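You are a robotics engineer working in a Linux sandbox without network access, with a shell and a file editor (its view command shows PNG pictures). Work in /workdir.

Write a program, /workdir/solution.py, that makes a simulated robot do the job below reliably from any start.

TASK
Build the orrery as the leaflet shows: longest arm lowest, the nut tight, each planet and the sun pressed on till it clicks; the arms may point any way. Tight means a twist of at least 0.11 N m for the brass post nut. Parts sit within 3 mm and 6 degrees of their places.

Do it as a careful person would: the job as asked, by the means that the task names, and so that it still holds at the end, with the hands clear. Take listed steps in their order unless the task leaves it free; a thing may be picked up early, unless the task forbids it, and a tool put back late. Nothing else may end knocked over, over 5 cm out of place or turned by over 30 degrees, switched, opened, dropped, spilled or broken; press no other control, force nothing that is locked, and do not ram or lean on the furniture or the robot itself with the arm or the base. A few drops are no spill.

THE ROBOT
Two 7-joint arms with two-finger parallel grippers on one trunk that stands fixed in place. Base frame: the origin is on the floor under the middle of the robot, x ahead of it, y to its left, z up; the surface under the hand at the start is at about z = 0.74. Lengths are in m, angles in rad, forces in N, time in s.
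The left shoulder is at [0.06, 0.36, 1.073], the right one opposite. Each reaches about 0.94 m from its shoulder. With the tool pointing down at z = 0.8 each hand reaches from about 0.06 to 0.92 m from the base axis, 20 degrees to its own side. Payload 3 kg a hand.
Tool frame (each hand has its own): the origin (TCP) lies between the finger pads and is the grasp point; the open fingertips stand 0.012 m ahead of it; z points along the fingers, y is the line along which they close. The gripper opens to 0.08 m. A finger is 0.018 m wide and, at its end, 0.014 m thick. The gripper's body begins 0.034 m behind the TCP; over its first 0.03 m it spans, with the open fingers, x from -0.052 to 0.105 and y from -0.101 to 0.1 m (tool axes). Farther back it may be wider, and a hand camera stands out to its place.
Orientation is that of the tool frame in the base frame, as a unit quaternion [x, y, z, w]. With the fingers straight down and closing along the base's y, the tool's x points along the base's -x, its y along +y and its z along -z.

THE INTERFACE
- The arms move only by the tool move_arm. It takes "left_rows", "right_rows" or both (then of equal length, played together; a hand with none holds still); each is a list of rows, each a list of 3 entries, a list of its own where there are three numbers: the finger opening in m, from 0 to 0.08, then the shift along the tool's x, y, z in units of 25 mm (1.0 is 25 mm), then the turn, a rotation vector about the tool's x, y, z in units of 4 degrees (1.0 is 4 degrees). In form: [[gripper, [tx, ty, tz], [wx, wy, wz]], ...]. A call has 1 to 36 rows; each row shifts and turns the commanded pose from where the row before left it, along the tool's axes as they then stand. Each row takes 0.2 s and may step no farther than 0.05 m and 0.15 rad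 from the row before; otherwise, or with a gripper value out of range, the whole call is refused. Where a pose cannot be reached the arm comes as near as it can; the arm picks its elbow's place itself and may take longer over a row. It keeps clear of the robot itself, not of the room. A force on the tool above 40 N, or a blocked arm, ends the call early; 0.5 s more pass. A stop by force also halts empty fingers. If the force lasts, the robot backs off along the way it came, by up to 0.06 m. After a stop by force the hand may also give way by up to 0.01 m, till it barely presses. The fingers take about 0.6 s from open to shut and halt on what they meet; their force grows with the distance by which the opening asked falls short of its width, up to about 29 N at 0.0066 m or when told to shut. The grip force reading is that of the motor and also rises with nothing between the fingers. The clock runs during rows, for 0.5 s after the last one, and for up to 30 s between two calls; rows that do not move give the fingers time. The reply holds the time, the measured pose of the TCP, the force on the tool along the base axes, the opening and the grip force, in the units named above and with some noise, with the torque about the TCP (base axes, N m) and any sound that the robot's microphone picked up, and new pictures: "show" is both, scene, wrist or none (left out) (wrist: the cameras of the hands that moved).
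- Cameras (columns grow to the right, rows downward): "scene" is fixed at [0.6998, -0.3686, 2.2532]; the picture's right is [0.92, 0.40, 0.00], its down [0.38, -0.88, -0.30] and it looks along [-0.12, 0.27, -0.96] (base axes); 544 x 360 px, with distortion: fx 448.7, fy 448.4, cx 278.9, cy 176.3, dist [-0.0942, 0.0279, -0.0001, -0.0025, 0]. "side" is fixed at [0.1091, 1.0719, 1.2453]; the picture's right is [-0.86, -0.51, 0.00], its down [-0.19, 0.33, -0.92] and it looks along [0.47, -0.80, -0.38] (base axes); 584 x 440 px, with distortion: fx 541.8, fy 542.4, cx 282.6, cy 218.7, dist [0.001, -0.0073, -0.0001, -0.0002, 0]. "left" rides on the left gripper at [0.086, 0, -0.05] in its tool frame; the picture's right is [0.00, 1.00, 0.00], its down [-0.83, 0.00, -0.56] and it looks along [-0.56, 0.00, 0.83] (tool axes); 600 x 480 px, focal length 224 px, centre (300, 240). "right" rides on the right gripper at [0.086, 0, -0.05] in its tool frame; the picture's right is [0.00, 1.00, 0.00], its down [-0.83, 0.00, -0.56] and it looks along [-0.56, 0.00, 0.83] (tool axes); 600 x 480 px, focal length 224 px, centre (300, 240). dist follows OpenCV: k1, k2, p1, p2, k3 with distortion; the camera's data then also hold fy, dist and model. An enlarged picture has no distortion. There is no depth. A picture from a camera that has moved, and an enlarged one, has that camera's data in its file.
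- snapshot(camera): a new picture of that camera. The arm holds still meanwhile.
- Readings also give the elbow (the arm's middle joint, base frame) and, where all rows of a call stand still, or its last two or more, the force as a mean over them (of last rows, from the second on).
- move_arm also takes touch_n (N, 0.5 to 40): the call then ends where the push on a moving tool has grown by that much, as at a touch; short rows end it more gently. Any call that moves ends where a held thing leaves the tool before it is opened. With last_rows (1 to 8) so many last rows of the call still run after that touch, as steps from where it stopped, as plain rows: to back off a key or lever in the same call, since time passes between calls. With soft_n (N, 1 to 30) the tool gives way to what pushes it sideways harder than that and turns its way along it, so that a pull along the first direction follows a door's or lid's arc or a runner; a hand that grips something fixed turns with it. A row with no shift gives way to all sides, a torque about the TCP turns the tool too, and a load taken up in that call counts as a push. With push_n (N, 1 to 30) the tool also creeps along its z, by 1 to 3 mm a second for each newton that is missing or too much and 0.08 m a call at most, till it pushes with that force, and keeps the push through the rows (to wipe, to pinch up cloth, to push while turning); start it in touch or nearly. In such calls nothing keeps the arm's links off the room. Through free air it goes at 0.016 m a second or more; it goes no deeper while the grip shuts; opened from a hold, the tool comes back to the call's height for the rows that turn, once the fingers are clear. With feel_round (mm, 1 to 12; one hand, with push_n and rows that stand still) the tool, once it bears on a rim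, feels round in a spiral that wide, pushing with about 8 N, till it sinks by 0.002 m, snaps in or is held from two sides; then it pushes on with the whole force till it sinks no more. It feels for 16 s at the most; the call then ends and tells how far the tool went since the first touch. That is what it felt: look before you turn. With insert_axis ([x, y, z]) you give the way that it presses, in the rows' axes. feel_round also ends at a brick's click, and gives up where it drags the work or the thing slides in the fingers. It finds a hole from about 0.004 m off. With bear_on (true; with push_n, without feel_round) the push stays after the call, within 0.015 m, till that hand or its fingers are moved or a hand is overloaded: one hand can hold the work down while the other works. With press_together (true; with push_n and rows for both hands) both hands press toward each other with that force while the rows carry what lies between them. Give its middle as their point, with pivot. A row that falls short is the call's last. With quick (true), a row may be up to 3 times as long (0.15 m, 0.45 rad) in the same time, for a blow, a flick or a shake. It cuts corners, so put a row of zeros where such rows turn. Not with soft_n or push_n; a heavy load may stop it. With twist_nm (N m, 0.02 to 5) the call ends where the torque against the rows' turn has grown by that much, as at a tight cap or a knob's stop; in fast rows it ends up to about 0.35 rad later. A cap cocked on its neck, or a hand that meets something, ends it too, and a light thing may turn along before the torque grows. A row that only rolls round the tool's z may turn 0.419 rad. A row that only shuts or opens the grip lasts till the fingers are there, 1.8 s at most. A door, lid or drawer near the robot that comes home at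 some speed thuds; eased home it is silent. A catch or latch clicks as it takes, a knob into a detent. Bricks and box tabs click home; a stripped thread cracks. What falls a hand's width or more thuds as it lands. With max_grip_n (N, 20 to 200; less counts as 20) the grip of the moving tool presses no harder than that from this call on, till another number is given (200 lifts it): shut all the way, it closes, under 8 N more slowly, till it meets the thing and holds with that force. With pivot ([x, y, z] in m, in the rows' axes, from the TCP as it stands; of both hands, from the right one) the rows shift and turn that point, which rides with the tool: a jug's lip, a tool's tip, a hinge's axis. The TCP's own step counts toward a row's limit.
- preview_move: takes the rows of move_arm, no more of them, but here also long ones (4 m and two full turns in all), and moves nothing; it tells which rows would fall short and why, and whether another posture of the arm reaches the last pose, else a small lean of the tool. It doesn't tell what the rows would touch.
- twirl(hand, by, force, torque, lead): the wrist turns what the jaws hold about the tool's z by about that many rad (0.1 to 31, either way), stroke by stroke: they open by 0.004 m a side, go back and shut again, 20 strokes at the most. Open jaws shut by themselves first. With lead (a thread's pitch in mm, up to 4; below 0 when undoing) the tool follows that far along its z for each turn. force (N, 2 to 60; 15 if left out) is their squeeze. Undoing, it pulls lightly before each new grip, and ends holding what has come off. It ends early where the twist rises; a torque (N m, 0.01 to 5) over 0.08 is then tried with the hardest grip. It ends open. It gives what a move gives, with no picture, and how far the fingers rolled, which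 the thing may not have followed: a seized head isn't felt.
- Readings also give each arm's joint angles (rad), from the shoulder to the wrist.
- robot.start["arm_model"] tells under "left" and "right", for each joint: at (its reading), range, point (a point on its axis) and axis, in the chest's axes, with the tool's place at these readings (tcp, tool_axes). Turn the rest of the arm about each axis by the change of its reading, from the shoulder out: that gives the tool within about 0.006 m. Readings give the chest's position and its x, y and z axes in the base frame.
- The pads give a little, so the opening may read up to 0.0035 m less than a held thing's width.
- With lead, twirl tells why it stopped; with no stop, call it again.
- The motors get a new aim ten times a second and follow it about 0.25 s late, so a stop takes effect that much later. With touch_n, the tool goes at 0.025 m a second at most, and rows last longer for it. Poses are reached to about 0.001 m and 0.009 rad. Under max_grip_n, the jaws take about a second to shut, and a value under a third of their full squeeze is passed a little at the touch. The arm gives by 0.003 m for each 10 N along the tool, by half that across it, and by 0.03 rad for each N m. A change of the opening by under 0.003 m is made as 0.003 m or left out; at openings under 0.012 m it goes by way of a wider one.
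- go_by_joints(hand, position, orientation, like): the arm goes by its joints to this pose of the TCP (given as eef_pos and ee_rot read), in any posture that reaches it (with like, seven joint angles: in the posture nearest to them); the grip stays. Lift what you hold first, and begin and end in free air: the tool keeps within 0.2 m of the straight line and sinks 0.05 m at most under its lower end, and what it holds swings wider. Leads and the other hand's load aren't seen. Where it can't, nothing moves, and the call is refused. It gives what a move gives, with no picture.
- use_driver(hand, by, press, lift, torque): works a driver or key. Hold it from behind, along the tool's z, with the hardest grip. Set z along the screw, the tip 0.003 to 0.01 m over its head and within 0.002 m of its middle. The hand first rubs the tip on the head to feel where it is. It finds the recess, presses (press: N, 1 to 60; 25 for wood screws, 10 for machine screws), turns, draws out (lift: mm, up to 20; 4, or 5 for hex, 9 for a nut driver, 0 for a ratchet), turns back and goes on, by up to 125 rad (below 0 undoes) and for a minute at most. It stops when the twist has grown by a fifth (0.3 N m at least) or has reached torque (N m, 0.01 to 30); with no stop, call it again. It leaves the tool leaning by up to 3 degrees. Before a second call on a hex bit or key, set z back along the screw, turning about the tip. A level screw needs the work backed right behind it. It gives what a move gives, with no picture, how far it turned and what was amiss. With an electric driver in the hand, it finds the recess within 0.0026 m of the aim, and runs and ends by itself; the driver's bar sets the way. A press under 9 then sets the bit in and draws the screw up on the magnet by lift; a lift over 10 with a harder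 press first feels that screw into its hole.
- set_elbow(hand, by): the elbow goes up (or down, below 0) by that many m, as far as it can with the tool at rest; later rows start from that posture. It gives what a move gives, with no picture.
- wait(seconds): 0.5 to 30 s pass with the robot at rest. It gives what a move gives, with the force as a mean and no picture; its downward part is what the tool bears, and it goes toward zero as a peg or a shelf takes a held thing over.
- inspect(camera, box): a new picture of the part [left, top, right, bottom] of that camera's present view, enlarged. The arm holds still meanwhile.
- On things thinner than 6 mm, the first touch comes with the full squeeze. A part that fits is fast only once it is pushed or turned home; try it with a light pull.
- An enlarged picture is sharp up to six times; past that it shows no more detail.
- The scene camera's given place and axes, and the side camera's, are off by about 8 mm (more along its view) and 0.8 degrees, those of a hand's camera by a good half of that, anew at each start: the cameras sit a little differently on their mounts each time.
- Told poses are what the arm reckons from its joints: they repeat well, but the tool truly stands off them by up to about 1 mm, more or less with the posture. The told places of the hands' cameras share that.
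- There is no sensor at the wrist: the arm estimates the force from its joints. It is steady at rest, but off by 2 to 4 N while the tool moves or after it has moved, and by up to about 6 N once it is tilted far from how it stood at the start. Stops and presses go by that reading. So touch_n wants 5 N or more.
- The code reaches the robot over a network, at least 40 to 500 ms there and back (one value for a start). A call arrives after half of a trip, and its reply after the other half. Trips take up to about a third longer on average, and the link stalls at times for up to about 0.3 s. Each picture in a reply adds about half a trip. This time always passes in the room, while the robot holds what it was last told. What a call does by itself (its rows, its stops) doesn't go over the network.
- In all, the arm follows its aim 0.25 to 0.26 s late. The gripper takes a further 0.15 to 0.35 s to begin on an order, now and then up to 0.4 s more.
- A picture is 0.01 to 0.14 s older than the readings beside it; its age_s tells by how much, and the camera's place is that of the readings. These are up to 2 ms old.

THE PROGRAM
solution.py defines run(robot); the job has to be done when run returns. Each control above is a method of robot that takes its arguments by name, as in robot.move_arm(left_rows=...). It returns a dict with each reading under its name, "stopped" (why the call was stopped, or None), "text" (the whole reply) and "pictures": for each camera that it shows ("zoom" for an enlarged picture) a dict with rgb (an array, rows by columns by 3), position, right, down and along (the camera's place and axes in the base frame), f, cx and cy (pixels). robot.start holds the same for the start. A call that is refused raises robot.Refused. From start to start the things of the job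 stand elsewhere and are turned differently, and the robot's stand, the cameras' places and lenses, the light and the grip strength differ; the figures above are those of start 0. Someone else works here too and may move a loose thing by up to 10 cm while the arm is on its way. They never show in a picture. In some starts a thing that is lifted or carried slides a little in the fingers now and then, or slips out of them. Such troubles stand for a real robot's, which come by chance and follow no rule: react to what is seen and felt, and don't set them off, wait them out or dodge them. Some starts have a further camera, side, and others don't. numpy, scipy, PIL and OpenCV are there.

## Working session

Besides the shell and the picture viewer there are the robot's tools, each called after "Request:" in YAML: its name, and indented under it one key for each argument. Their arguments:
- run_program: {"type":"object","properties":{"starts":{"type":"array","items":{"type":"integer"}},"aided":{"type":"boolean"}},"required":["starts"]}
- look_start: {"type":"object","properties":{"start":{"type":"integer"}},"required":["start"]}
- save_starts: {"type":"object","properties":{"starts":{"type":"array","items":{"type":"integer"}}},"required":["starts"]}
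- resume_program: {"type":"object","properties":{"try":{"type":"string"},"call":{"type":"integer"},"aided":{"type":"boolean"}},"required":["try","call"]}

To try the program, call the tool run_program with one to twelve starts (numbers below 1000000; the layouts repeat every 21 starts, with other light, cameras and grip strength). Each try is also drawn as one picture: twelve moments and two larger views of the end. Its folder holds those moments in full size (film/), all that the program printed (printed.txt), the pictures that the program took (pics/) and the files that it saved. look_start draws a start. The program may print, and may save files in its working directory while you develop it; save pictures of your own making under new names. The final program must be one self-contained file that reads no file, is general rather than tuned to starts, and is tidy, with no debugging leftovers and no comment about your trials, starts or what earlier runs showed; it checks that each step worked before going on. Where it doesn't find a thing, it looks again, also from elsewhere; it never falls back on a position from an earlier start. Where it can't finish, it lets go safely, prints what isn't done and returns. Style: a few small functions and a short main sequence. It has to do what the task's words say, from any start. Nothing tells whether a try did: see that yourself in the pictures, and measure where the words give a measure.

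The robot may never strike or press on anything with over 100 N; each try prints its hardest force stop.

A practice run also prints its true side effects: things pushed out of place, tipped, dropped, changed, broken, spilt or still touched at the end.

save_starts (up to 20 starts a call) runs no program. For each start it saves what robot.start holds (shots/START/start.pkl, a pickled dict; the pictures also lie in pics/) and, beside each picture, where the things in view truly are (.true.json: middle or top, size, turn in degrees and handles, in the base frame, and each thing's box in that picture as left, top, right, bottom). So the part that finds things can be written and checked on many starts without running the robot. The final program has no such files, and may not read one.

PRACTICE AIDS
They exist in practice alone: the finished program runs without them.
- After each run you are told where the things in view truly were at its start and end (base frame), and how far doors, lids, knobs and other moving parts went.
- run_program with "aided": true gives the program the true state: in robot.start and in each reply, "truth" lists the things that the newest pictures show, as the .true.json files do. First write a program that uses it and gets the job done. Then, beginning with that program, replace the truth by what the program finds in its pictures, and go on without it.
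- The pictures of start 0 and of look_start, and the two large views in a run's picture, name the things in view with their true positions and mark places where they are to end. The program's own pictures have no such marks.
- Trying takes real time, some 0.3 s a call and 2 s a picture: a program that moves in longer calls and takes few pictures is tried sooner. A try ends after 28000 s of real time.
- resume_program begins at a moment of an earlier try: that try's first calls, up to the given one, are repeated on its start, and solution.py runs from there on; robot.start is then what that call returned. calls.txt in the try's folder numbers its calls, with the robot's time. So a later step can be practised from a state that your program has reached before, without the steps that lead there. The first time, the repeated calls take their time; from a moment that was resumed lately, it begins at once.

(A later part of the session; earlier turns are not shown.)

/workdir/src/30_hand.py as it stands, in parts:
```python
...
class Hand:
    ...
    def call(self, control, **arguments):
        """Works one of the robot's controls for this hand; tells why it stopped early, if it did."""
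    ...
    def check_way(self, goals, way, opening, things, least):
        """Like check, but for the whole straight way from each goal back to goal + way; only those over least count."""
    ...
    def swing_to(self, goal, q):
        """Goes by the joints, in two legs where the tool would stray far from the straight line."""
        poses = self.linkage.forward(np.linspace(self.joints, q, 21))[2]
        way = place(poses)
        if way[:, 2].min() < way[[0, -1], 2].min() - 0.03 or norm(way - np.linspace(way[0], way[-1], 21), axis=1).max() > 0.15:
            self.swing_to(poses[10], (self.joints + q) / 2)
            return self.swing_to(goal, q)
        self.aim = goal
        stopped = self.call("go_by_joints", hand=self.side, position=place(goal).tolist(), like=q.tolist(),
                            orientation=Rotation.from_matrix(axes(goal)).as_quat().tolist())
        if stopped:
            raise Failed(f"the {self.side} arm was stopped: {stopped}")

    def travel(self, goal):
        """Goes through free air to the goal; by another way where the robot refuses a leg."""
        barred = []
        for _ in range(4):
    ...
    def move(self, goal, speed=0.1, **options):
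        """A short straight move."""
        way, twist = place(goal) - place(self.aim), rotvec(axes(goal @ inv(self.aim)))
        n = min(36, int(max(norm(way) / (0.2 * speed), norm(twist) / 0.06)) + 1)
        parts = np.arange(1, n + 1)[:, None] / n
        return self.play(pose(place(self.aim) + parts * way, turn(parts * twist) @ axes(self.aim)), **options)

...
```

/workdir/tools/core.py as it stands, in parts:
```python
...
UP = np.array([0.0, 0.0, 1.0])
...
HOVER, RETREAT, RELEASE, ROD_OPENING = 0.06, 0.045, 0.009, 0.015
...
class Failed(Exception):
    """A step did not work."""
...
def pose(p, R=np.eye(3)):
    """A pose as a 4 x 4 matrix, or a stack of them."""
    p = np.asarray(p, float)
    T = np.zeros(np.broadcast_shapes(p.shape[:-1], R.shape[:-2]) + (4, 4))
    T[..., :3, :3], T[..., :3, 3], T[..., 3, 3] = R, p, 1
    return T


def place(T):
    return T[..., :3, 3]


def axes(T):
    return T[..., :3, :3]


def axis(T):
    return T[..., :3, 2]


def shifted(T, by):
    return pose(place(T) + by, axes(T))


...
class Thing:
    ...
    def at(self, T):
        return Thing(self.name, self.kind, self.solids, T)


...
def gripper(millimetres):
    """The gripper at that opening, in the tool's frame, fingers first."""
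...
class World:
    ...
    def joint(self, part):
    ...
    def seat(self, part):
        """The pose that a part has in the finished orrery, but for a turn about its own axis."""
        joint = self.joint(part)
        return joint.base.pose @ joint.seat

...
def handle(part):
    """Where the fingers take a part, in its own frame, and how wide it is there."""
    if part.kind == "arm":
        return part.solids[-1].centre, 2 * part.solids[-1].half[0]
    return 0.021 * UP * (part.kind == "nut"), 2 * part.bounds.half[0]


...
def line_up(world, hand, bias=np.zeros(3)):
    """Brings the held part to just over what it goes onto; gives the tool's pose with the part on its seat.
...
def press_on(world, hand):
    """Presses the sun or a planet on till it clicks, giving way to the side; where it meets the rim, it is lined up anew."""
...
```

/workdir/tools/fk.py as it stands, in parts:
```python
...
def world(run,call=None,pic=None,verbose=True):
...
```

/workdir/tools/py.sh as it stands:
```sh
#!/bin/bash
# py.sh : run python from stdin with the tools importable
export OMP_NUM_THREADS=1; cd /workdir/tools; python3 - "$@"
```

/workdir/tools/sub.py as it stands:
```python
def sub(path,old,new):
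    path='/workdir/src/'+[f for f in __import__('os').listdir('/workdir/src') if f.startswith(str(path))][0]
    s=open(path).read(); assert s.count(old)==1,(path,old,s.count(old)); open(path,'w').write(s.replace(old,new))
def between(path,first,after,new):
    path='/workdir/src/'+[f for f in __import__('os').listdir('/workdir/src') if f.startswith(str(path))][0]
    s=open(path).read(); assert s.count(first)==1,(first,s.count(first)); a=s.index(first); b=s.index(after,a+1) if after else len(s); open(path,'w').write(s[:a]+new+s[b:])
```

```bash
cd /workdir && cat src/50_world.py src/60_planning.py
```

```text
# ---------------------------------------------------------------- what is where

@dataclass
class Joint:
    """What a part goes onto, its seat in that thing's frame, its own leading point and how deep that goes."""
    base: Thing
    seat: np.ndarray
    tip: np.ndarray
    depth: float


class World:
    """The hands, and what is known of the room and the parts; until it is seen, the hands keep well off."""

    def __init__(self, robot):
        self.robot, self.parts, self.props = robot, make_parts(), make_props()
        self.hands = self.left, self.right = Hand(robot, "left", self), Hand(robot, "right", self)
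        self.left.other, self.right.other = self.right, self.left
        self.stand, self.corner, self.skew = self.parts["stand"], None, np.zeros(3)
        self.room = make_room(0.28, min(-0.5, place(self.right.pose)[1] - 0.105))
        self.unseen = [Thing("unseen", "unseen", [block([0.2, -1, 0], [2, 2, 0.90])], np.eye(4))]
        self.random, self.setbacks, self.told = np.random.default_rng(0), 0, ""

    def things(self):
        return [t for t in [self.room, *self.unseen, *self.props, *self.parts.values()] if t.pose is not None]

    def covers(self, *shown):
        """The things that may hide these in a picture."""
        post = Thing("post", "stand", self.stand.solids[1:], self.stand.pose)
        return [t for t in self.things() + [post] * (self.stand not in shown)
                if t is post or t not in shown and t.kind not in ("room", "unseen", "tray", "cloth", "stand")]

    def floor(self, points):
        """The height of the table, a tray or the dial under these points."""
        heights, low = np.full(points.shape[:-1], TABLE_Z), points * [1, 1, 0] + (TABLE_Z + 0.004) * UP
        for thing in (t for t in self.things() if t.kind in ("tray", "stand")):
            heights[thing.solids[0].gap(carried(inv(thing.pose), low)) < 0] = TABLE_Z + 2 * thing.solids[0].half[2]
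        return heights

    def note(self, trouble):
        print(f"Trying again: {trouble}.")
        self.setbacks += 1

    def jitter(self, count):
        """Chance costs that make a step's repeat differ from the attempt that failed."""
        return 0.6 * min(self.setbacks, 4) * self.random.random(count)

    def nearest_hands(self, point):
        return sorted(self.hands, key=lambda hand: norm(point - hand.linkage.points[0]))

    def joint(self, part):
        name = part.name.split()[0]
        if part.kind == "arm":
            height = COLLAR_HEIGHT + HUB_HEIGHT * list(PLANETS).index(name)
            return Joint(self.stand, pose(height * UP, spin(PLANETS[name][-1])), np.zeros(3), POST_HEIGHT - height)
        if part.kind == "planet":
            arm, tip = self.parts[name + " arm"], -(part.solids[0].half[0] + PEG_LENGTH) * UP
            return Joint(arm, pose(socket_top(arm) - tip - PIN_LENGTH * UP), tip, PIN_LENGTH)
        if part.kind == "nut":
            return Joint(self.stand, pose(SHOULDER_HEIGHT * UP), np.zeros(3), POST_HEIGHT - SHOULDER_HEIGHT)
        if part.kind == "sun":
            return Joint(self.parts["nut"], pose((NUT_HEIGHT + SUN_FLAT) * UP), -SUN_FLAT * UP, NUT_PIN_HEIGHT - NUT_HEIGHT)
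        return Joint(self.parts["saturn"], pose(0.001 * UP), np.zeros(3), 0.01)

    def seat(self, part):
        """The pose that a part has in the finished orrery, but for a turn about its own axis."""
        joint = self.joint(part)
        return joint.base.pose @ joint.seat

    def ghosts(self, before=None):
        """The arms that are still to go on, up to a given part, in their places give or take a few degrees."""
        arms = [self.parts[name] for name in ORDER[:min(8, ORDER.index(before.name) if before else 8)]]
        return [arm.at(self.seat(arm) @ pose(np.zeros(3), spin(a))) for arm in arms if not arm.fitted for a in (-4, 4)]


def socket_top(arm):
    return arm.solids[-1].centre + SOCKET_HEIGHT / 2 * UP


def find_border(views, first, second, inward):
    """Of the lines on the table between these points, the one with the greatest rise in lightness inward."""
    lines, score = np.linspace(first, second, 60, axis=1), 0
    for view in views:
        inner, outer = view.pixel(lines + inward), view.pixel(lines - inward)
        rise = (sample(view.tone, inner) - sample(view.tone, outer)).sum(-1)
        score += np.median(rise * view.inside(inner) * view.inside(outer), axis=1)
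    return lines[cv2.blur(score[:, None], (1, 5)).argmax(), 0]


def measure_room(world, views):
    """Finds the table's front edge and the wall beside it."""
    steps = np.arange(0, 0.4, 0.002)[:, None]
    starts = [0.2, -0.4, TABLE_Z] + steps * [1, 0, 0]
    front = find_border(views, starts, starts + [0, 0.8, 0], np.array([0.005, 0, 0]))[0]
    starts = [front + 0.03, -0.8, TABLE_Z] + steps * [0, 1, 0]
    wall = find_border(views[1:], starts, starts + [0.45, 0, 0], np.array([0, -0.008, 0]))[1] + 0.012
    world.corner, world.room = np.array([front, wall, TABLE_Z]), make_room(front, wall)


def find_cast(world, view):
    """Takes the camera's colour cast from the bare table."""
    pixels = view.pixel(world.corner + np.column_stack(grid(np.arange(0.02, 0.35, 0.01), np.arange(0.05, 1.2, 0.01), [0])))
    shades = sample(view.shades, pixels[view.inside(pixels)])[:, :2]
    view.hand.cast = np.median(shades[norm(shades - [-0.06, 0.03], axis=1) < 0.15], 0)


def look_at(world, point, span, elevation=90, distance=0.41, **wishes):
    """A picture of the point, by the nearer hand if it is free and can take it, else by the other."""
    for hand in world.nearest_hands(point):
        if not hand.held:
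            with suppress(NoWay):
                if norm(place(hand.other.pose)[:2] - point[:2]) < 0.3:
                    hand.other.park()
                hand.face(point, elevation, distance, **wishes)
                return hand.look(point, span)
    raise NoWay(f"no camera gets a view of {np.round(point, 3)}")


def survey(world, span=0.44):
    """Pictures from above that cover the table's working part."""
    views, across = [], np.arange(1.16, 0.1, -0.45 * span)
    for k, y in enumerate(across):
        for x in np.arange(0.28 * span, 0.56, 0.66 * span)[::(-1) ** k]:
            with suppress(NoWay):
                views.append(look_at(world, world.corner + [x, y, 0], span))
    return views


def find_props(world, views):
    """Finds the trays, the leaflet and the cloth, each in its part of the table."""
    ranges = [([0.1, 0.8], [0.35, 1.2]), ([0.1, 0.15], [0.35, 0.55]), ([0.25, 0.45], [0.55, 0.9]), ([0.05, 1.2], [0.4, 1.55])]
    for thing, (low, high) in zip(world.props, ranges):
        thing.pose = search_prop(thing, views, world.corner[:2] + low, world.corner[:2] + high)
    if any(thing.pose is None for thing in world.props[:3]):
        raise Failed("the trays and the leaflet are not all in view")


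def find_stand(world, views):
    """Finds the stand near the point that one of the pictures was taken of; tells whether it is there."""
    found = [(*find_dial(view, view.point * [1, 1, 0] + (TABLE_Z + DIAL_HEIGHT) * UP, 0.16), view) for view in views]
    dial, match, view = max(found, key=lambda each: each[1])
    print("dial", round(match, 2), np.round(dial, 4))
    if match > 0.5:
        world.stand.pose = pose(view.on_level(view.pixel(dial), TABLE_Z + DIAL_HEIGHT) - DIAL_HEIGHT * UP)
    return match > 0.5


def find_parts(world, views, parts):
    """Looks for these parts all over the table, the large ones first."""
    for part in sorted(parts, key=lambda p: -norm(p.bounds.half) if p.kind != "nut" else -0.026):
        T, mark = search(world, part, views, world.corner + [-0.03, 0.01, 0], world.corner + [0.68, 1.35, 0])
        part.pose = T if mark > LIKELY else None


def take_stock(world):
    """Measures the room, sets the cameras right and finds all that lies on the table."""
    for hand in world.hands:
        hand.travel(hand.home)
    first = [hand.look(place(hand.pose), 1.0) for hand in world.hands]
    measure_room(world, first)
    world.unseen.append(Thing("unseen", "unseen", [block([world.corner[0] + 0.43, -1, 0], [2, 2, 1.02])], np.eye(4)))
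    for view in first:
        find_cast(world, view)
    views = survey(world)
    find_props(world, views)
    if not find_stand(world, views):
        raise Failed("the stand is not in view")
    for hand in world.hands:
        calibrate(hand, world.stand)
    for view in first + views:
        view.remount(view.hand.mount)
    measure_room(world, first)
    find_props(world, views)
    world.unseen = []
    find_parts(world, views, [part for part in world.parts.values() if part is not world.stand])


def two_looks(world, point, span, *elevations):
    """Close pictures of a point from two sides, or from one where there is no second."""
    views = [look_at(world, point, span, elevations[0], 0.17 + 0.4 * span)]
    with suppress(NoWay):
        views.append(look_at(world, point, span, elevations[1], 0.17 + 0.4 * span, unlike=views[0].eye))
    return views


def look_closely(world, part):
    """Measures a loose part; tells whether it is about where it was thought to be."""
    views = two_looks(world, carried(part.pose, part.bounds.centre), 2 * norm(part.bounds.half) + 0.06, 45, 60)
    anchor = carried(part.pose, part.solids[0].centre)
    T, mark = search(world, part, views, anchor - 0.022, anchor + 0.022)
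    print("close", part.name, round(mark, 2))
    if mark > SURE:
        part.pose = pose(place(T), axes(part.pose)) if part.kind == "sun" else T
    return mark > SURE


def find(world, part):
    """Finds a loose part: where it was last, round about there, then all over the table, ever more finely."""
    last = None if part.pose is None else place(part.pose)
    if last is not None and look_closely(world, part):
        return
    for span in (None, 0.44, 0.26)[last is None:]:
        part.pose, part.shunned = None, []
        if span:
            views = survey(world, span)
        else:
            spot = np.append(last[:2], TABLE_Z)
            views = [look_at(world, spot, 0.5)]
            views.append(look_at(world, spot, 0.5, 60, unlike=views[0].eye))
        for _ in range(3):
            find_parts(world, views, [part])
            if part.pose is None:
                break
            if look_closely(world, part):
                return
            part.shunned.append(carried(part.pose, part.solids[0].centre))
    part.pose, part.shunned = None, []
    raise Missing(f"the {part.name} is nowhere to be seen")


def measure_arm(world, arm, views, most):
    """Measures how an arm on the post points and droops; it may have swivelled by at most so many degrees."""
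    turns = np.arange(-most, most, 0.5)
    seeds = pose(place(world.seat(arm)), spin(turns) @ axes(arm.pose))
    arm.pose = seeds[(Evidence(arm, views).score(seeds) - 0.15 * np.minimum(abs(turns) / 60, 1)).argmax()]
    for slack in (0.005, 0.002):
        patch = Patch(arm, np.zeros(3), spread=(0.3, 0.3, 0.3, 0.7, 1, 2))
        (arm.pose,), match = refine([patch], views, world.covers(arm), slack)
    print("arm", arm.name, round(match, 2), round(heading(arm.pose[:3, 0]), 1), np.round(np.degrees(arm.pose[2, :2]), 1))


def review(world):
    """Measures from above where the stand is now and how the arms on it point; till then the hands keep well over it."""
    world.unseen = [Thing("unseen", "unseen", [drum(0, 0.17, 0.33)], world.stand.pose)]
    try:
        for elevation in (90, 70, 60):
            view = look_at(world, carried(world.stand.pose, 0.1 * UP), 0.54, elevation, 0.3)
            if find_stand(world, [view]):
                break
        else:
            raise Missing("the stand is nowhere to be seen")
    finally:
        world.unseen = []
    for part in (world.parts[name] for name in ORDER if world.parts[name].fitted):
        if part.kind == "arm":
            measure_arm(world, part, [view], 180)
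        else:
            part.pose = world.seat(part)


# ---------------------------------------------------------------- planning

def handle(part):
    """Where the fingers take a part, in its own frame, and how wide it is there."""
    if part.kind == "arm":
        return part.solids[-1].centre, 2 * part.solids[-1].half[0]
    return 0.021 * UP * (part.kind == "nut"), 2 * part.bounds.half[0]


def grips(world, part, opening, fine):
    """Tool poses in which the fingers can close on the part without scraping what it lies on, and their costs."""
    (point, width), pole = handle(part), axis(part.pose)
    centre, bar = carried(part.pose, point), part.pose[:3, 0]
    yaws, pitches = grid(np.arange(0, 360, 4 if fine else 15), np.linspace(-33, 33, 12 if fine else 7))
    R = tool(yaws + heading(pole if abs(pole[2]) < 0.7 else bar), pitches)
    askew = abs(90 - angle(R[..., 1], pole))
    if part.kind in ("planet", "sun"):
        R = R[askew < 70]
    else:
        R = R[askew < 14.5]
        R = swing(R[..., 1], unit(np.cross(pole, np.cross(R[..., 1], pole)))) @ R
    k, aside = grid(np.arange(len(R)), np.linspace(-0.006, 0.006, 7) if fine else [0])
    R, centres = R[k], centre + aside[:, None] * R[k, :, 0]
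    across = np.linspace(width / 2, opening / 2 + 0.016, 4)
    tips = carried(pose(centres, R), np.column_stack(grid([-0.009, 0.009], [*across, *-across], [0.0116])))
    lift = np.maximum((world.floor(tips) + 0.0013 - tips[..., 2]).max(1), 0.0025)
    poses = pose(centres + lift[:, None] * UP, R)
    (x, y, z), (beside, _, ahead) = (pole @ R).T, carried(inv(poses), centre).T
    costs = abs(np.degrees(np.arctan2(-x, -z)) - LEANS[part.kind]) / 20 + 6 * abs(y) + lift / 0.005 + abs(aside) / 0.002
    if part.kind == "arm":
        costs += (90 - abs(90 - angle(R[..., 1], bar))) / 15
    on_pads = (abs(beside) < 0.007) & (ahead < 0.0105)
    return poses[on_pads], costs[on_pads]


def picks(world, part, things, fine=False):
    """The ways to pick the part up from among the things, as hand, pose and opening; the best first."""
    found, others = [], [thing for thing in things if thing is not part]
    for spare, penalty in [(0.016, 0), (0.009, 2)][fine:]:
        opening = handle(part)[1] + spare
        poses, costs = grips(world, part, opening, fine)
        if not len(poses):
            continue
        margin = clearance(beads_at(shifted(poses, 0.005 * UP), gripper(round(1000 * opening)).beads), others, 0.006)
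        costs = costs + penalty + (0.006 - margin) / 0.001
        for rank, hand in enumerate(world.nearest_hands(place(part.pose))):
            gaps = hand.check_way(poses, HOVER * UP, opening, things + hand.other.parked, 0.0003)[1]
            found += [(cost + 0.3 * rank, hand, T, opening) for cost, T in
                      zip((costs + world.jitter(len(costs)))[gaps > 0.0003], poses[gaps > 0.0003])]
    return [choice[1:] for choice in sorted(found, key=lambda choice: choice[0])]


def choose_pick(world, part, *plans):
    """The best way to pick the part up that lets the first plan work, or else the next."""
    choices = picks(world, part, world.things()) or picks(world, part, world.things(), fine=True)
    for plan in plans:
        tried = set()
        for hand, T, opening in choices:
            grasp = inv(T) @ part.pose
            sort = hand, *np.round(6 * axes(grasp)[:, 0 if part.kind == "arm" else 2]), round(6 * grasp[0, 2])
            if sort not in tried and len(tried) < 24 and plan(world, hand, part, grasp):
                return hand, T, opening
            tried.add(sort)
    raise NoWay(f"no hand can pick up the {part.name}")


def seatings(world, hand, part, grasp, things):
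    """Tool poses that put the part on its seat, with their postures and costs."""
    turns = np.array([0, 5, -5, 10, -10, 18, -18]) if part.kind == "arm" else YAWS
    seats, opening = world.seat(part) @ pose(np.zeros(3), spin(turns)), handle(part)[1] + RELEASE
    goals, way = seats @ inv(grasp), (world.joint(part).depth + 0.025) * UP
    q, gaps = hand.check_way(goals, way, opening, things, 0.0015)
    gaps = np.minimum(gaps, hand.check_way(goals, -RETREAT * axis(goals), opening, things, 0.0015)[1])
    if part.kind == "arm":
        bar = part.beads[part.beads[:, 0] > 0.03]
        for rise in np.linspace(0.003 * UP, way, 12):
            gaps = np.minimum(gaps, clearance(beads_at(shifted(seats, rise), bar), things))
    costs = 0.01 / np.maximum(gaps, 1e-4) + abs(turns) / 3 * (part.kind == "arm") + world.jitter(len(gaps))
    return goals[gaps > 0.0015], q[gaps > 0.0015], costs[gaps > 0.0015]


def holds(world, helper, arm, things):
    """Tool poses in which the helper can take the arm by its rod, with their postures and costs; the best first."""
    yaws, pitches, depths = grid(YAWS, [-100, -90, -82, 35, 45], [0.024, 0.032])
    poses = pose(carried(arm.pose, socket_top(arm) - depths[:, None] * UP), swing(UP, axis(arm.pose)) @ tool(yaws, pitches))
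    q, gaps = helper.check_way(poses, -RETREAT * axis(poses), ROD_OPENING, things, 0.002)
    others = [thing for thing in things if thing is not arm]
    margin = clearance(beads_at(poses, gripper(round(1000 * ROD_OPENING)).beads), others)
    costs = 0.01 / np.maximum(np.minimum(margin, 3 * gaps), 1e-4) + 0.5 * (pitches > 0) + world.jitter(len(gaps))
    order = [k for k in np.argsort(costs) if gaps[k] > 0.002]
    return list(zip(poses[order], q[order], costs[order]))


def plan_fit(world, hand, part, grasp):
    """The tool's pose with the part on its seat and, for a planet, the other hand's on the rod; None if there is none."""
    things = [thing for thing in world.things() if thing is not part]
    goals, q, costs = seatings(world, hand, part, grasp, things)
    if not len(goals):
        return None
    if part.kind != "planet":
        return goals[(costs + abs(q - hand.joints).max(1) / 4).argmin()], None
    arm, plans = world.joint(part).base, []
    mouth, eyes = carried(arm.pose, socket_top(arm) + 0.004 * UP), carried(goals, CAMERA_AT) + 0.011 * UP
    for hold, posture, cost in holds(world, hand.other, arm, things)[:30]:
        helper, eye = hand.other.body(posture, ROD_OPENING), carried(hold, CAMERA_AT - RETREAT * UP)
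        gaps = hand.check_way(goals, 0.035 * UP, handle(part)[1] + RELEASE, helper, 0.004)[1]
        for k in np.flatnonzero(gaps > 0.004):
            over = shifted(goals[k], 0.011 * UP)
            both = [*things, helper[1].at(hold @ pose(-RETREAT * UP)), gripper(round(1000 * handle(part)[1])).at(over), part.at(over @ grasp)]
            apart = abs(90 - angle(eye - mouth, eyes[k] - mouth))
            if apart < 55 and in_sight(np.array([eye, eyes[k]]), mouth, both, 0.004).all():
                plans.append((cost + costs[k] + 0.02 / gaps[k] + (apart / 35) ** 2, goals[k], hold))
        if len(plans) > 12:
            break
    return min(plans, key=lambda plan: plan[0])[1:] if plans else None


def free_spots(world, part):
    """Level places, within both hands' reach if may be, that lie far from all else and from the orrery to be."""
    spots = world.corner + np.column_stack(grid(np.arange(0.07, 0.37, 0.03), np.arange(0.2, 1.15, 0.03), [0]))
    spots[:, 2] = world.floor(spots)
    level = (world.floor(spots[:, None] + 0.035 * toward(YAWS)) == spots[:, 2:]).all(1)
    things = [t for t in world.things() + world.ghosts() if t is not part and t.kind not in ("room", "tray")]
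    things += [Thing("posts", "tray", tray.solids[1:], tray.pose) for tray in world.props[:2]]
    columns = spots[:, None] + np.arange(0.01, 0.17, 0.02)[:, None] * UP
    room = clearance(np.concatenate([columns, 0 * columns[..., :1]], 2), things, 0.12)
    costs = 0.2 / np.maximum(room, 1e-3) + 4 * np.maximum(abs(spots[:, 1]) - 0.2, 0) + world.jitter(len(room))
    return spots[level][np.argsort(costs[level])[:14]]


def plan_rest(world, hand, part, grasp):
    """A tool pose that sets the part down on a free spot, as upright as it can rest; None if there is none."""
    pitches, opening = np.arange(-75, 61, 1.5), handle(part)[1] + RELEASE
    leans, load = pose(np.zeros(3), tool(0 * pitches, pitches)), beads_at(grasp, part.beads)
    part_low, hand_low = ((beads_at(leans, beads) @ [0, 0, 1, -1]).min(1) for beads in (load, gripper(round(1000 * opening)).beads))
    height, tilts = np.maximum(0.0005 - part_low, 0.0025 - hand_low), np.array([angle(R[:, 2], UP) for R, _ in rests(part)])
    off = abs(angle(axis(leans @ grasp), UP)[:, None] - tilts)
    costs = (off + 0.3 * tilts + 500 * (off > 4) * (part.kind == "arm")).min(1) + 1000 * (height + part_low > 0.005)
    things = [thing for thing in world.things() if thing is not part]
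    spots = free_spots(world, part)
    for k in np.argsort(costs)[:24:4]:
        spot, yaws = grid(np.arange(len(spots)), YAWS)
        goals = pose(spots[spot] + height[k] * UP, tool(yaws, pitches[k] + 0 * yaws))
        q, gaps = hand.check_way(goals, HOVER * UP, opening, things + hand.other.parked, 0.0005)
        gaps = np.minimum(gaps, hand.check(shifted(goals, -RETREAT * axis(goals)), opening, things)[1])
        beads = beads_at(goals, load)
        level = np.ptp(world.floor(beads[..., :3]), axis=1) == 0
        clear = clearance(beads + [0, 0, 0.008, 0], things + world.ghosts(), 0.008) > 0.006
        good = np.flatnonzero((gaps > 0.0005) & level & clear)
        if len(good) and costs[k] < 500:
            return goals[good[(spot / 3 + abs(q - hand.joints).max(1))[good].argmin()]], None
    return None
```

```bash
cd /workdir && cat src/70_steps.py src/90_main.py; cat exp/full.py tools/mk.py tools/dev.py tools/build.sh tools/gist.sh
```

```text
# ---------------------------------------------------------------- taking and setting down

def pick(world, hand, part, goal, opening):
    """Comes down over the part, takes it and lifts it."""
    hand.other.park()
    hand.grip(opening)
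    hand.travel(shifted(goal, HOVER * UP))
    hand.move(goal, touch_n=9)
    point, width = handle(part)
    if place(hand.pose)[2] < place(goal)[2] + 0.003:
        hand.grip(0)
    if not -0.007 < hand.width - width < 0.003:
        hand.grip(opening)
        hand.move(shifted(goal, HOVER * UP))
        raise Failed(f"the fingers did not get the {part.name}")
    grasp = inv(hand.pose) @ part.pose
    hand.held, hand.grasp = part, shifted(grasp, -carried(grasp, point) * [0, 1, 0])
    on_post = norm(place(part.pose)[:2] - place(world.stand.pose)[:2]) < 0.008
    rise = max(HOVER, on_post * (TABLE_Z + POST_HEIGHT + 0.01 - place(part.pose)[2]))
    if hand.move(shifted(hand.aim, rise * UP), touch_n=12):
        hand.move(goal, touch_n=9)
        hand.let_go()
        raise Failed(f"the {part.name} is caught")


def lay_down(world, hand):
    """Sets the held part down on a free spot."""
    hand.other.park()
    plan = plan_rest(world, hand, hand.held, hand.grasp)
    if not plan:
        raise NoWay(f"there is no place to set the {hand.held.name} down")
    hand.travel(shifted(plan[0], HOVER * UP))
    hand.move(plan[0], touch_n=9)
    hand.let_go()


def clear_site(world):
    """Moves aside the loose parts that the arms to come would shut in or knock against."""
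    for part in (world.parts[name] for name in ORDER):
        ghosts = world.ghosts(part)
        if part.fitted or part.pose is None or not ghosts:
            continue
        gap = clearance(beads_at(part.pose[None], part.beads), ghosts, 0.12)[0]
        if gap < 0.008 or gap < 0.12 and not picks(world, part, [t for t in world.things() if t.kind == "room" or t.fitted] + ghosts):
            with suppress(NoWay):
                find(world, part)
                hand, goal, opening = choose_pick(world, part, plan_rest)
                pick(world, hand, part, goal, opening)
                lay_down(world, hand)
                find(world, part)


# ---------------------------------------------------------------- putting together

def show_hole(world, hand):
    """Looks at the held sun from three sides till its hole is seen; if it is not, it lies under a finger."""
    sun = hand.held
    for yaw, pitch in ((0, None), (90, -90), (-90, 0)):
        if pitch is not None:
            x, y, z, turned = grid([0.2, 0.12], [0.2, 0.1, 0.3], [0.2, 0.25, 0.3], [0, 15, -15])
            poses = pose(np.column_stack([world.corner[0] + x, hand.sign * y, TABLE_Z + z]), tool(hand.sign * yaw + turned, pitch + 0 * z))
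            hand.other.park()
            hand.travel_to_one(poses, 0.02)
            hand.other.face(place(sun.pose), 10, 0.17, 90 * hand.sign)
        T = find_hole(sun, (hand if pitch is None else hand.other).look(place(sun.pose), 0.08))
        if T is not None:
            hand.grasp = pose(place(hand.grasp), axes(inv(hand.pose) @ T))
            return
    hand.grasp = pose(place(hand.grasp), spin(90, [1, 0, 0]))


def find_held(part, views, others):
    """The held part's pose: about as it was thought to be, unless one turned in the fingers fits clearly better."""
    if part.kind == "planet":
        return find_peg(part, views, others)
    grip, evidence = handle(part)[0], Evidence(part, views, others)
    turns = spin(np.arange(-180, 180, 6) * (part.kind != "sun"), views[0].tool[:3, 1]) @ axes(part.pose)
    slid, mark = best_fit(part, views, evidence, [part.pose[None], pose(carried(part.pose, grip) - turns @ grip, turns)], grip, others)
    kept, former = polish(part.at(locate(Patch(part, grip, spread=(2, 2, 2)), views, others)), views, evidence, grip, others)
    print("regrasp", round(former, 2), round(mark, 2), round(angle(axis(kept), axis(part.pose)), 1), round(angle(axis(kept), axis(slid)), 1))
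    return slid if mark > former + 0.05 else kept


def watch(world, hand, afresh=False):
    """Measures the held part and what it goes onto with both hands' cameras, afresh or from what they last showed."""
    part, joint, doubt = hand.held, world.joint(hand.held), 1 if afresh else 0.4
    mouth = carried(joint.seat, joint.tip + joint.depth * UP)
    middle = (carried(joint.base.pose, mouth) + carried(part.pose, joint.tip)) / 2
    views = [eye.look(middle, 0.045 + max(2 * handle(part)[1], 0.03)) for eye in (hand, hand.other)]
    part.pose, others, told = views[0].tool @ hand.grasp, world.covers(part, joint.base), views[1].eye
    spread = [2, 2, 2, 2, 2, 0.1] if part.kind in ("planet", "ring") else [2, 2, 0.7, 0.1, 0.1, 0.1]
    base, held = Patch(joint.base, mouth, 0.06, doubt * np.array(spread)), Patch(part, handle(part)[0], spread=[2 * doubt ** 2] * 6)
    if afresh:
        match = register(base, views, others + [part])
        print("base", round(match, 2))
        if match < 0.3:
            raise Failed(f"the {joint.base.name} is not where it was")
        part.pose = find_held(part, views, others + [joint.base])
    else:
        views[1].eye = told + world.skew
        joint.base.pose = locate(base, views, others + [part])
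    for slack in (0.001, 0.0005):
        (part.pose, joint.base.pose), match = refine([held, base], views, others + [part, joint.base], slack, 0.001 * doubt ** 2)
    hand.grasp, world.skew = inv(views[0].tool) @ part.pose, views[1].eye - told
    print("watch", round(match, 2), np.round(1000 * world.skew, 1))
    if match < 0.35:
        raise Failed(f"the {part.name} cannot be made out in the fingers")


def offset(world, part):
    """The part's seat, turned as the part is; how far its leading point is from its place, and how far it leans."""
    seat, tip = world.seat(part), world.joint(part).tip
    seat = pose(place(seat), swing(axis(part.pose), axis(seat)) @ axes(part.pose))
    return seat, carried(inv(seat), carried(part.pose, tip)) - tip, angle(axis(part.pose), axis(seat))


def line_up(world, hand, bias=np.zeros(3)):
    """Brings the held part to just over what it goes onto; gives the tool's pose with the part on its seat.

    It comes from above and from one side each time, so that the joints' friction always acts alike."""
    part, depth = hand.held, world.joint(hand.held).depth
    aside = 0.002 * unit(np.cross(place(hand.pose) - hand.linkage.points[0], UP))
    for k in range(8):
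        seat, miss, lean = offset(world, part)
        print("miss", np.round(1000 * (miss - bias - depth * UP), 2), round(lean, 1))
        if norm((miss - bias)[:2]) < 0.0003 + 0.00006 * k and lean < 2 + 0.3 * k and miss[2] < depth + 0.005:
            return shifted(hand.aim, -miss[2] * axis(seat))
        high, low = (seat @ pose(bias + (depth + gap) * UP) @ inv(part.pose) @ hand.aim for gap in (0.011, 0.0022))
        things = [thing for thing in hand.obstacles() if thing is not world.joint(part).base]
        if lean > 25 or hand.check(np.array([high, low]), hand.width, things)[1].min() < 0:
            raise NoWay(f"the {part.name} has turned too far in the fingers")
        hand.move(shifted(high, aside), 0.04)
        hand.move(low, 0.012)
        watch(world, hand, afresh=k == 4)
    raise Failed(f"the {part.name} cannot be lined up")


def slide_on(world, hand):
    """Slides an arm down the post, with a look to see that its hub has passed the shoulder below the thread."""
    arm = hand.held
    past = world.joint(arm).depth - (POST_HEIGHT - SHOULDER_HEIGHT) - 0.008
    for bias in np.array([[0.5, 0, 0], [1, 0, 0], [0.3, 0.6, 0], [0.3, -0.6, 0]]) / 1000:
        home = line_up(world, hand, bias)
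        over = hand.aim
        hand.move(shifted(home, past * UP), 0.015, touch_n=9)
        watch(world, hand, afresh=True)
        print("past", np.round(1000 * (offset(world, arm)[1] - past * UP), 1))
        if abs(offset(world, arm)[1][2] - past) < 0.003:
            return hand.move(shifted(home, -0.008 * socket_top(arm)[0] * UP), touch_n=10)
        hand.move(shifted(over, 0.006 * UP), 0.03)
        watch(world, hand, afresh=True)
    raise Failed(f"the {arm.name} does not slide onto the post")


def set_on(world, hand):
    """Lowers the nut onto the start of the thread, or the ring to just over Saturn's flange."""
    hand.move(shifted(line_up(world, hand), (0.008 if hand.held.kind == "nut" else 0.001) * UP), 0.012, touch_n=8)


def press_on(world, hand):
    """Presses the sun or a planet on till it clicks, giving way to the side; where it meets the rim, it is lined up anew."""
    part = hand.held
    for most in (20, 26, 32) if part.kind == "planet" else (32,):
        home, up = line_up(world, hand), axis(world.seat(part))
        over, rest, world.told = hand.aim, hand.force, ""
        for height in np.arange(world.joint(part).depth, -0.02, -0.0015):
            hand.move(shifted(home, height * up), 0.012)
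            part.clicked, push = "snap" in world.told, (hand.force - rest) @ up
            if part.clicked:
                return hand.move(home, 0.02)
            if push > most:
                break
            home = shifted(home, 0.0001 * (hand.force - rest - push * up) * (push > 4))
        print("no click", round(push))
        hand.move(shifted(over, 0.018 * up), 0.02)
        watch(world, hand, afresh=True)
    raise Failed(f"the {part.name} did not click")


def face_rod(world, helper, arm, hold):
    """Brings the helper's open fingers before the arm's rod; gives the pose in which they are round it."""
    within = inv(arm.pose) @ hold
    helper.grip(ROD_OPENING)
    helper.travel(shifted(hold, -RETREAT * axis(hold)))
    measure_arm(world, arm, [helper.look(carried(arm.pose, socket_top(arm) - 0.03 * UP), 0.13)], 12)
    return arm.pose @ within


def steady(world, hand, hold):
    """Lines the planet up, then has the other hand take its arm by the rod, so that it cannot give way."""
    helper = hand.other
    line_up(world, hand)
    for back in (0.02, 0):
        helper.move(shifted(hold, -back * axis(hold)), 0.03)
    helper.grip(0)
    if not 0.002 < helper.width < 0.012:
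        raise Failed(f"the fingers did not get the {hand.held.name} arm")
    watch(world, hand)


def put_on(world, hand, goal, hold):
    """Carries the held part to the orrery and puts it on, while the other hand watches or steadies the arm."""
    part, joint, helper = hand.held, world.joint(hand.held), hand.other
    above = shifted(goal, (joint.depth + 0.022) * UP)
    mouth = carried(world.seat(part), joint.tip + joint.depth * UP)
    if hold is None:
        helper.park()
        hand.travel(above)
        helper.face(mouth, 25, 0.2, unlike=carried(above, CAMERA_AT), besides=hand.body(hand.linkage.solve(goal[None])[0][0]))
    else:
        if norm((place(hand.pose) - mouth)[:2]) < 0.25:
            hand.park()
        hold = face_rod(world, helper, joint.base, hold)
        hand.travel(above)
    try:
        watch(world, hand, afresh=True)
        if hold is not None:
            steady(world, hand, hold)
        {"arm": slide_on, "nut": set_on, "ring": set_on}.get(part.kind, press_on)(world, hand)
        hand.let_go()
    except Failed:
        hand.move(shifted(hand.aim, (place(above) - place(hand.aim))[2] * UP), 0.03)
        raise
    finally:
        if hold is not None and norm(place(helper.aim) - place(hold)) < 0.03:
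            helper.let_go()


def tighten(world, nut):
    """Takes the nut from straight above and turns it down till it is tight."""
    point = carried(nut.pose, (NUT_HEIGHT - 0.002) * UP)
    poses, opening = pose(point, tool(YAWS)), handle(nut)[1] + 0.008
    options = [(gap + 0.001 * world.jitter(1)[0] - 0.002 * abs(q[6]), hand, T) for hand in world.hands
               for T, q, gap in zip(poses, *hand.check_way(poses, HOVER * UP, opening, world.things(), 0.001)) if gap > 0.001]
    if not options:
        raise NoWay("no hand gets at the nut")
    _, hand, goal = max(options, key=lambda option: option[0])
    hand.other.park()
    hand.grip(opening)
    hand.travel(shifted(goal, 0.035 * UP))
    (nut.pose,), _ = refine([Patch(nut, NUT_HEIGHT * UP, spread=(2, 2, 0.1, 0.5, 0.5, 0.1))], [hand.look(point, 0.08)], world.covers(nut), 0.003)
    goal = pose(carried(nut.pose, (NUT_HEIGHT - 0.002) * UP), axes(goal))
    hand.move(shifted(goal, 0.02 * UP), 0.04)
    hand.move(goal, 0.015, touch_n=9)
    tight = 0
    for _ in range(6):
        if tight < 2:
            world.told = ""
            hand.call("twirl", hand=hand.side, by=20, force=20, torque=TORQUE, lead=1.5)
            tight += "rose to the torque" in world.told
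    hand.aim = hand.pose
    hand.grip(opening)
    hand.move(shifted(hand.aim, HOVER * UP), 0.05)
    if tight < 2:
        raise Failed("the nut did not come tight")


def height_over_seat(world, part):
    """Looks from two sides how high the part stands over its seat; infinite where it is not there or not in line."""
    joint = world.joint(part)
    views = two_looks(world, carried(world.seat(part), part.bounds.centre), 2 * norm(part.bounds.half) + 0.06, 25, 35)
    others = world.covers(part, joint.base)
    if part.kind in ("planet", "ring"):
        base = Patch(joint.base, place(joint.seat), 0.06, (2, 2, 2, 2, 2, 0.1))
        joint.base.pose = locate(base, views, others + [part.at(world.seat(part))])
        (joint.base.pose,), _ = refine([base], views, others + [part.at(world.seat(part))], 0.0005)
    turns = spin(np.arange(-45, 46, 1.5)) @ spin(2, [0, 1, 0]) if part.kind == "arm" else np.eye(3)[None]
    rises = np.arange(0, joint.depth + 0.002, 0.002)[:, None, None] * UP
    seeds, evidence = world.seat(part) @ pose(rises, turns).reshape(-1, 4, 4), Evidence(part, views)
    count = 1 if part.kind == "planet" else None
    patch = Patch(part.at(seeds[evidence.score(seeds, count).argmax()]), np.zeros(3), spread=(1.5, 1.5, 2, 2, 2, 2))
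    patch.thing.pose = locate(patch, views, others + [joint.base])
    for slack in (0.003 * (part.kind == "arm"), 0):
        (patch.thing.pose,), match = refine([patch], views, others + [joint.base], slack)
    mark = 0.5 * match + 0.7 * evidence.score(patch.thing.pose[None], count)[0] + 0.2 * part.clicked
    print("seated mark", round(mark, 2), round(match, 2))
    if mark < LIKELY:
        return np.inf
    part.pose = patch.thing.pose
    _, miss, lean = offset(world, part)
    print("seated", np.round(1000 * miss, 1), round(lean, 1))
    return miss[2] if part.clicked or norm(miss[:2]) < 0.004 and lean < (5 if part.kind == "ring" else 10) else np.inf


def seated(world, part):
    """Looks whether a part that was let go at the orrery is in its place; the nut is turned tight first."""
    if part.pose is None or norm(place(part.pose) - place(world.seat(part))) > 0.15 or place(part.pose)[2] < TABLE_Z + 0.03:
        return False
    review(world)
    height = height_over_seat(world, part)
    if part.kind == "nut" and height < 0.0105:
        tighten(world, part)
        review(world)
        if not 0.002 > height_over_seat(world, part):
            raise Failed("the nut is not down on the post")
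        return True
    return height < (0.0035 if part.kind == "arm" or part.clicked else 0.0022 if part.kind == "ring" else 0.001)
# ---------------------------------------------------------------- the job

def take(world, part):
    """Picks the part up in a way that lets it be put on, if there is one; gives the hand."""
    if part.kind == "arm":
        clear_site(world)
    find(world, part)
    hand, goal, opening = choose_pick(world, part, plan_fit, plan_rest)
    pick(world, hand, part, goal, opening)
    return hand


def mount(world, hand):
    """Puts the held part on, or sets it down where the next go has a better chance."""
    for _ in range(3):
        if hand.held.kind == "sun":
            show_hole(world, hand)
        plan = plan_fit(world, hand, hand.held, hand.grasp)
        if not plan:
            break
        try:
            return put_on(world, hand, *plan)
        except Failed as trouble:
            if not hand.held:
                raise
            world.note(trouble)
            review(world)
    lay_down(world, hand)


def build(world, part):
    """Goes at a part till it is seen to sit on its seat."""
    world.setbacks = 0
    for _ in range(12):
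        try:
            hand = next((hand for hand in world.hands if hand.held), None)
            if not hand and seated(world, part):
                part.fitted = True
                return
            if hand and hand.held is not part:
                lay_down(world, hand)
            else:
                mount(world, hand or take(world, part))
        except Failed as trouble:
            world.note(trouble)
    raise Failed(f"the {part.name} would not go on")


def withdraw(world):
    """Sets down what is still held and takes both hands clear."""
    for hand in world.hands:
        with suppress(Failed):
            if hand.held:
                lay_down(world, hand)
        with suppress(Failed):
            hand.park()


def run(robot):
    world = World(robot)
    try:
        take_stock(world)
        for name in ORDER:
            build(world, world.parts[name])
        print("The orrery is built.")
    except Failed as trouble:
        print(f"Stopped: {trouble}. Not done: {', '.join(name for name in ORDER if not world.parts[name].fitted)}.")
    withdraw(world)
def save_state(w):
    return dict(parts={n:(p.pose,p.fitted) for n,p in w.parts.items()},props=[p.pose for p in w.props],corner=w.corner,mount={h.side:h.mount for h in w.hands},cast={h.side:h.cast for h in w.hands})
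def load_state(w,d):
    for n,(T,f) in d['parts'].items(): w.parts[n].pose=None if T is None else np.array(T); w.parts[n].fitted=f
    for p,T in zip(w.props,d['props']): p.pose=None if T is None else np.array(T)
    w.corner=np.array(d['corner']); w.room=make_room(*w.corner[:2]); w.unseen=[]
    for h in w.hands: h.mount,h.cast=np.array(d['mount'][h.side]),np.array(d['cast'][h.side])
STATE=None; STEPS=ORDER; BASE=0; EACH=220
#CONFIG
def go(robot):
    w=World(robot); robot.n=BASE; states={}; looks={}
    look=Hand.look
    def keep(h,point,span):
        v=look(h,point,span); looks[robot.pic]=dict(side=h.side,own=(h.joints,h.width),other=(h.other.joints,h.other.width),depth=v.f/v.scale,point=point,state=save_state(w),held=[(k.side,k.held.name,k.grasp) for k in w.hands if k.held]); return v
    Hand.look=keep
    try:
        if STATE: load_state(w,STATE)
        else: take_stock(w); print('STOCK missing',[n for n,p in w.parts.items() if p.pose is None])
        for name in STEPS:
            if w.parts[name].fitted: continue
            states[robot.n]=save_state(w); print('STEP',name,'at call',robot.n); robot.limit=robot.n+EACH+150*(name==ORDER[0])
            build(w,w.parts[name])
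        states[robot.n]=save_state(w); print('DONE at call',robot.n); withdraw(w)
    finally:
        pickle.dump(dict(states=states,looks=looks,start={k:v for k,v in robot.start.items() if k!='pictures'},truth=robot.truth),open('log.pkl','wb'))
"""mk.py [RUN_START CALL] [python lines...]: builds solution.py with exp/full.py, resuming from a saved state."""
import sys,os,pickle,glob,numpy as np
a=sys.argv[1:]; cfg=''
def plain(x):
    if isinstance(x,dict): return {k:plain(v) for k,v in x.items()}
    if isinstance(x,(list,tuple)): return [plain(v) for v in x]
    return x.tolist() if isinstance(x,(np.ndarray,np.generic)) else x
if a and a[0][0].isdigit():
    r,_,s=a[0].partition('_'); d=pickle.load(open(glob.glob(f'/workdir/runs/{int(r):03d}_start{s or "*"}')[0]+'/log.pkl','rb'))
    cfg=f"STATE={plain(d['states'][int(a[1])])!r}; BASE={a[1]}\n"; a=a[2:]
open('/workdir/exp/cur.py','w').write(open('/workdir/exp/full.py').read().replace('#CONFIG',cfg+'\n'.join(a)))
os.system('/workdir/tools/build.sh cur')


# ================= development harness (not part of the final program)
import pickle, time as _time
np.set_printoptions(precision=4, suppress=True, linewidth=170)
class Budget(BaseException): pass
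class Spy:
    def __init__(s, robot):
        s._r = robot; s.n = 0; s.limit = 1e9; s.pic = 0; s.start = robot.start; s.Refused = robot.Refused; s.truth = {t['name']: t for t in robot.start.get('truth') or []}; s.t = robot.start['t']; s.cpu = _time.process_time()
    def __getattr__(s, name):
        f = getattr(s._r, name)
        def call(**kw):
            cpu = _time.process_time() - s.cpu; cpu = f'cpu{cpu:.0f}' if cpu > 2 else ''
            s.n += 1
            if s.n > s.limit: raise Budget()
            try: r = f(**kw)
            except s.Refused as e: print(f'#{s.n} REFUSED', name, e); raise
            finally: s.cpu = _time.process_time()
            s.t = r.get('t', s.t); s.last = r
            for t in r.get('truth') or []: s.truth[t['name']] = t
            extra = [l for l in r['text'].split('\n') if not l.startswith(('t:', 'left_', 'right_', 'chest', 'left joints', 'right joints', 'truth')) and 'times; it has' not in l and l.strip()]
            opts = {k: v for k, v in kw.items() if k not in ('hand', 'position', 'orientation', 'like', 'left_rows', 'right_rows')}
            if name in ('inspect', 'snapshot'):
                s.pic += 1; print(f'#{s.n} pic{s.pic}', kw['camera'], cpu, extra or '')
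            elif 'left_eef_pos' in r:
                h = kw.get('hand') or ('left' if 'left_rows' in kw else 'right'); R = Rotation.from_quat(r[h + '_ee_rot']).as_matrix()
                yp = f"y{heading(np.cross(R[:, 1], UP)):.0f} p{np.degrees(np.arctan2(-R[2, 0], -R[2, 2])):.0f}"
                print(f'#{s.n} t={s.t:.0f}', h[0].upper(), name[:4], opts or '', r[h + '_eef_pos'], yp, 'F', np.round(r[h + '_contact_force']).astype(int).tolist(), 'w', r[h + '_gripper_width'], cpu, extra or '')
            else: print(f'#{s.n}', name, opts, extra)
            return r
        return call
    def true(s, name):
        return next(t for n, t in s.truth.items() if name in n)
def quiet(): print(' ' * 2100)
def run(robot):
    try: go(Spy(robot))
    except (Failed, robot.Refused, Budget) as e: print('FAILED', repr(e))
    finally: quiet()
#!/bin/bash
# build.sh [experiment]  -> solution.py
cd /workdir
if [ -z "$1" ]; then cat src/*.py > solution.py; else cat src/*.py tools/dev.py exp/$1.py > solution.py; fi
cat src/*.py > tools/core.py
python3 -m py_compile solution.py
#!/bin/bash
# gist.sh RUN : only the non-call lines, one line per step
W=200 /workdir/tools/log.sh $1 | sed -E "s/^#([0-9]+).*\[('.*)\]$/@\1 \2/" | grep -v "^#\|^arm${2:+\\|$2}" | tr '\n' ';' | sed 's/STEP/\nSTEP/g; s/  */ /g; s/\[ /[/g'; echo
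```

```bash
cd /workdir && tools/py.sh <<'E'
from sub import *
between(30,'        self.aim = goal\n        stopped = self.call("go_by_joints"','        if stopped:\n            raise Failed(f"the {self.side} arm was stopped','''        try:
            self.aim = goal
            stopped = self.call("go_by_joints", hand=self.side, position=place(goal).tolist(), like=q.tolist(),
                                orientation=Rotation.from_matrix(axes(goal)).as_quat().tolist())
        except NoWay:
            if abs(q - self.joints).max() > 0.45:
                raise
            stopped = self.move(goal, 0.06)
''')
sub(60,'''        gaps = hand.check_way(goals, 0.035 * UP, handle(part)[1] + RELEASE, helper, 0.004)[1]
        for k in np.flatnonzero(gaps > 0.004):
            over = shifted(goals[k], 0.011 * UP)
            both = [*things, helper[1].at(hold @ pose(-RETREAT * UP)), gripper(round(1000 * handle(part)[1])).at(over), part.at(over @ grasp)]
''','''        helper.append(helper[1].at(hold @ pose(-RETREAT * UP)))
        gaps = hand.check_way(goals, 0.035 * UP, handle(part)[1] + RELEASE, helper, 0.005)[1]
        for k in np.flatnonzero(gaps > 0.005):
            over = shifted(goals[k], 0.011 * UP)
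            both = [*things, helper[-1], gripper(round(1000 * handle(part)[1])).at(over), part.at(over @ grasp)]
''')
between(70,'def press_on','def face_rod','''def press_on(world, hand):
    """Presses the sun or a planet on till it clicks, giving way to the side; harder after each setback."""
    part, home = hand.held, line_up(world, hand)
    up, rest, world.told = axis(world.seat(part)), hand.force, ""
    most = min((20 if part.kind == "planet" else 27) + 5 * world.setbacks, 32)
    for height in np.arange(world.joint(part).depth, -0.02, -0.0015):
        hand.move(shifted(home, height * up), 0.012)
        part.clicked, push = "snap" in world.told, (hand.force - rest) @ up
        if part.clicked:
            return hand.move(home, 0.02)
        if push > most:
            break
        home = shifted(home, 0.0001 * (hand.force - rest - push * up) * (push > 4))
    raise Failed(f"the {part.name} did not click")


''')
E
python3 tools/mk.py 49_1 925 && sed -n '/def swing_to/,/def travel(/p' src/30_hand.py
```

```text
    def swing_to(self, goal, q):
        """Goes by the joints, in two legs where the tool would stray far from the straight line."""
        poses = self.linkage.forward(np.linspace(self.joints, q, 21))[2]
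        way = place(poses)
        if way[:, 2].min() < way[[0, -1], 2].min() - 0.03 or norm(way - np.linspace(way[0], way[-1], 21), axis=1).max() > 0.15:
            self.swing_to(poses[10], (self.joints + q) / 2)
            return self.swing_to(goal, q)
        try:
            self.aim = goal
            stopped = self.call("go_by_joints", hand=self.side, position=place(goal).tolist(), like=q.tolist(),
                                orientation=Rotation.from_matrix(axes(goal)).as_quat().tolist())
        except NoWay:
            if abs(q - self.joints).max() > 0.45:
                raise
            stopped = self.move(goal, 0.06)
        if stopped:
            raise Failed(f"the {self.side} arm was stopped: {stopped}")

    def travel(self, goal):
```

Request:
resume_program:
  try: "049_start1"
  call: 925
  aided: true

```text
start 1: the program ran to its end; ended at 2231 s after 99 calls; force stops 0; side effects: none; picture: runs/052_start1/film.png
truly, at the start (base frame, m): orrery stand middle [0.602, 0.115, 0.811], turned 12.0 degrees; blue neptune arm middle [0.58, 0.342, 0.808], turned 0.0 degrees; teal uranus arm middle [0.568, -0.102, 0.802], turned 0.0 degrees; yellow saturn arm middle [0.655, 0.392, 0.796], turned 180.0 degrees; brown jupiter arm middle [0.909, -0.241, 0.78], turned -89.0 degrees; red mars arm middle [0.518, 0.442, 0.787], turned 0.0 degrees; green earth arm middle [0.608, -0.151, 0.781], turned -14.0 degrees; white venus arm middle [0.644, 0.283, 0.767], turned 163.0 degrees; grey mercury arm middle [0.45, -0.194, 0.771], turned -141.0 degrees; cream planet ring middle [0.723, -0.272, 0.76], turned -90.0 degrees; blue neptune ball middle [0.471, -0.346, 0.748], turned -21.0 degrees; teal uranus ball middle [0.574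, 0.282, 0.749], turned -3.0 degrees; yellow saturn ball middle [0.537, -0.03, 0.758], turned 61.0 degrees; brown jupiter ball middle [0.525, 0.258, 0.753], turned -17.0 degrees; red mars ball middle [0.776, -0.012, 0.746], turned -163.0 degrees; green earth ball middle [0.49, 0.227, 0.747], turned 124.0 degrees
truly, at the end (base frame, m): orrery stand middle [0.602, 0.115, 0.811], turned 12.0 degrees; blue neptune arm middle [0.493, 0.117, 0.835], turned 179.0 degrees; teal uranus arm middle [0.515, 0.073, 0.841], turned -154.0 degrees; yellow saturn arm middle [0.537, 0.161, 0.846], turned 144.0 degrees; brown jupiter arm middle [0.548, 0.092, 0.851], turned -156.0 degrees; red mars arm middle [0.564, 0.142, 0.861], turned 144.0 degrees; green earth arm middle [0.567, 0.106, 0.866], turned -164.0 degrees; white venus arm middle [0.626, 0.111, 0.874], turned -10.0 degrees; grey mercury arm middle [0.588, 0.125, 0.879], turned 144.0 degrees; cream planet ring middle [0.465, 0.212, 0.905], turned -94.0 degrees; blue neptune ball middle [0.375, 0.118, 0.897], turned -40.0 degrees; teal uranus ball middle [0.419, 0.028, 0.899], turned -159.0 degrees; yellow saturn ball middle [0.465, 0.212, 0.899], turned 70.0 degrees; brown jupiter ball middle [0.486, 0.065, 0.902], turned 62.0 degrees; red mars ball middle [0.52, 0.172, 0.904], turned -60.0 degrees; green earth ball middle [0.524, 0.095, 0.904], turned -109.0 degrees
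12.4 [ 0.5 -1.5]
arm mercury arm 0.53 139.9 [-2.1 -1. ]
#1020 t=2222 L go_b  [0.4874, 0.3012, 1.0309] y-105 p40 F [0, 1, -2] w 0.0416  
#1021 pic28 left  
#1022 t=2225 L go_b  [0.5304, 0.1941, 1.0454] y165 p30 F [-1, -2, -3] w 0.0416  
#1023 pic29 left  
seated mark 0.82 0.97
seated [-0.  -0.1  0.2] 1.1
DONE at call 1023
#1024 t=2231 L go_b  [0.34, 0.3802, 1.1202] y-0 p-0 F [-1, 1, 1] w 0.0416
```

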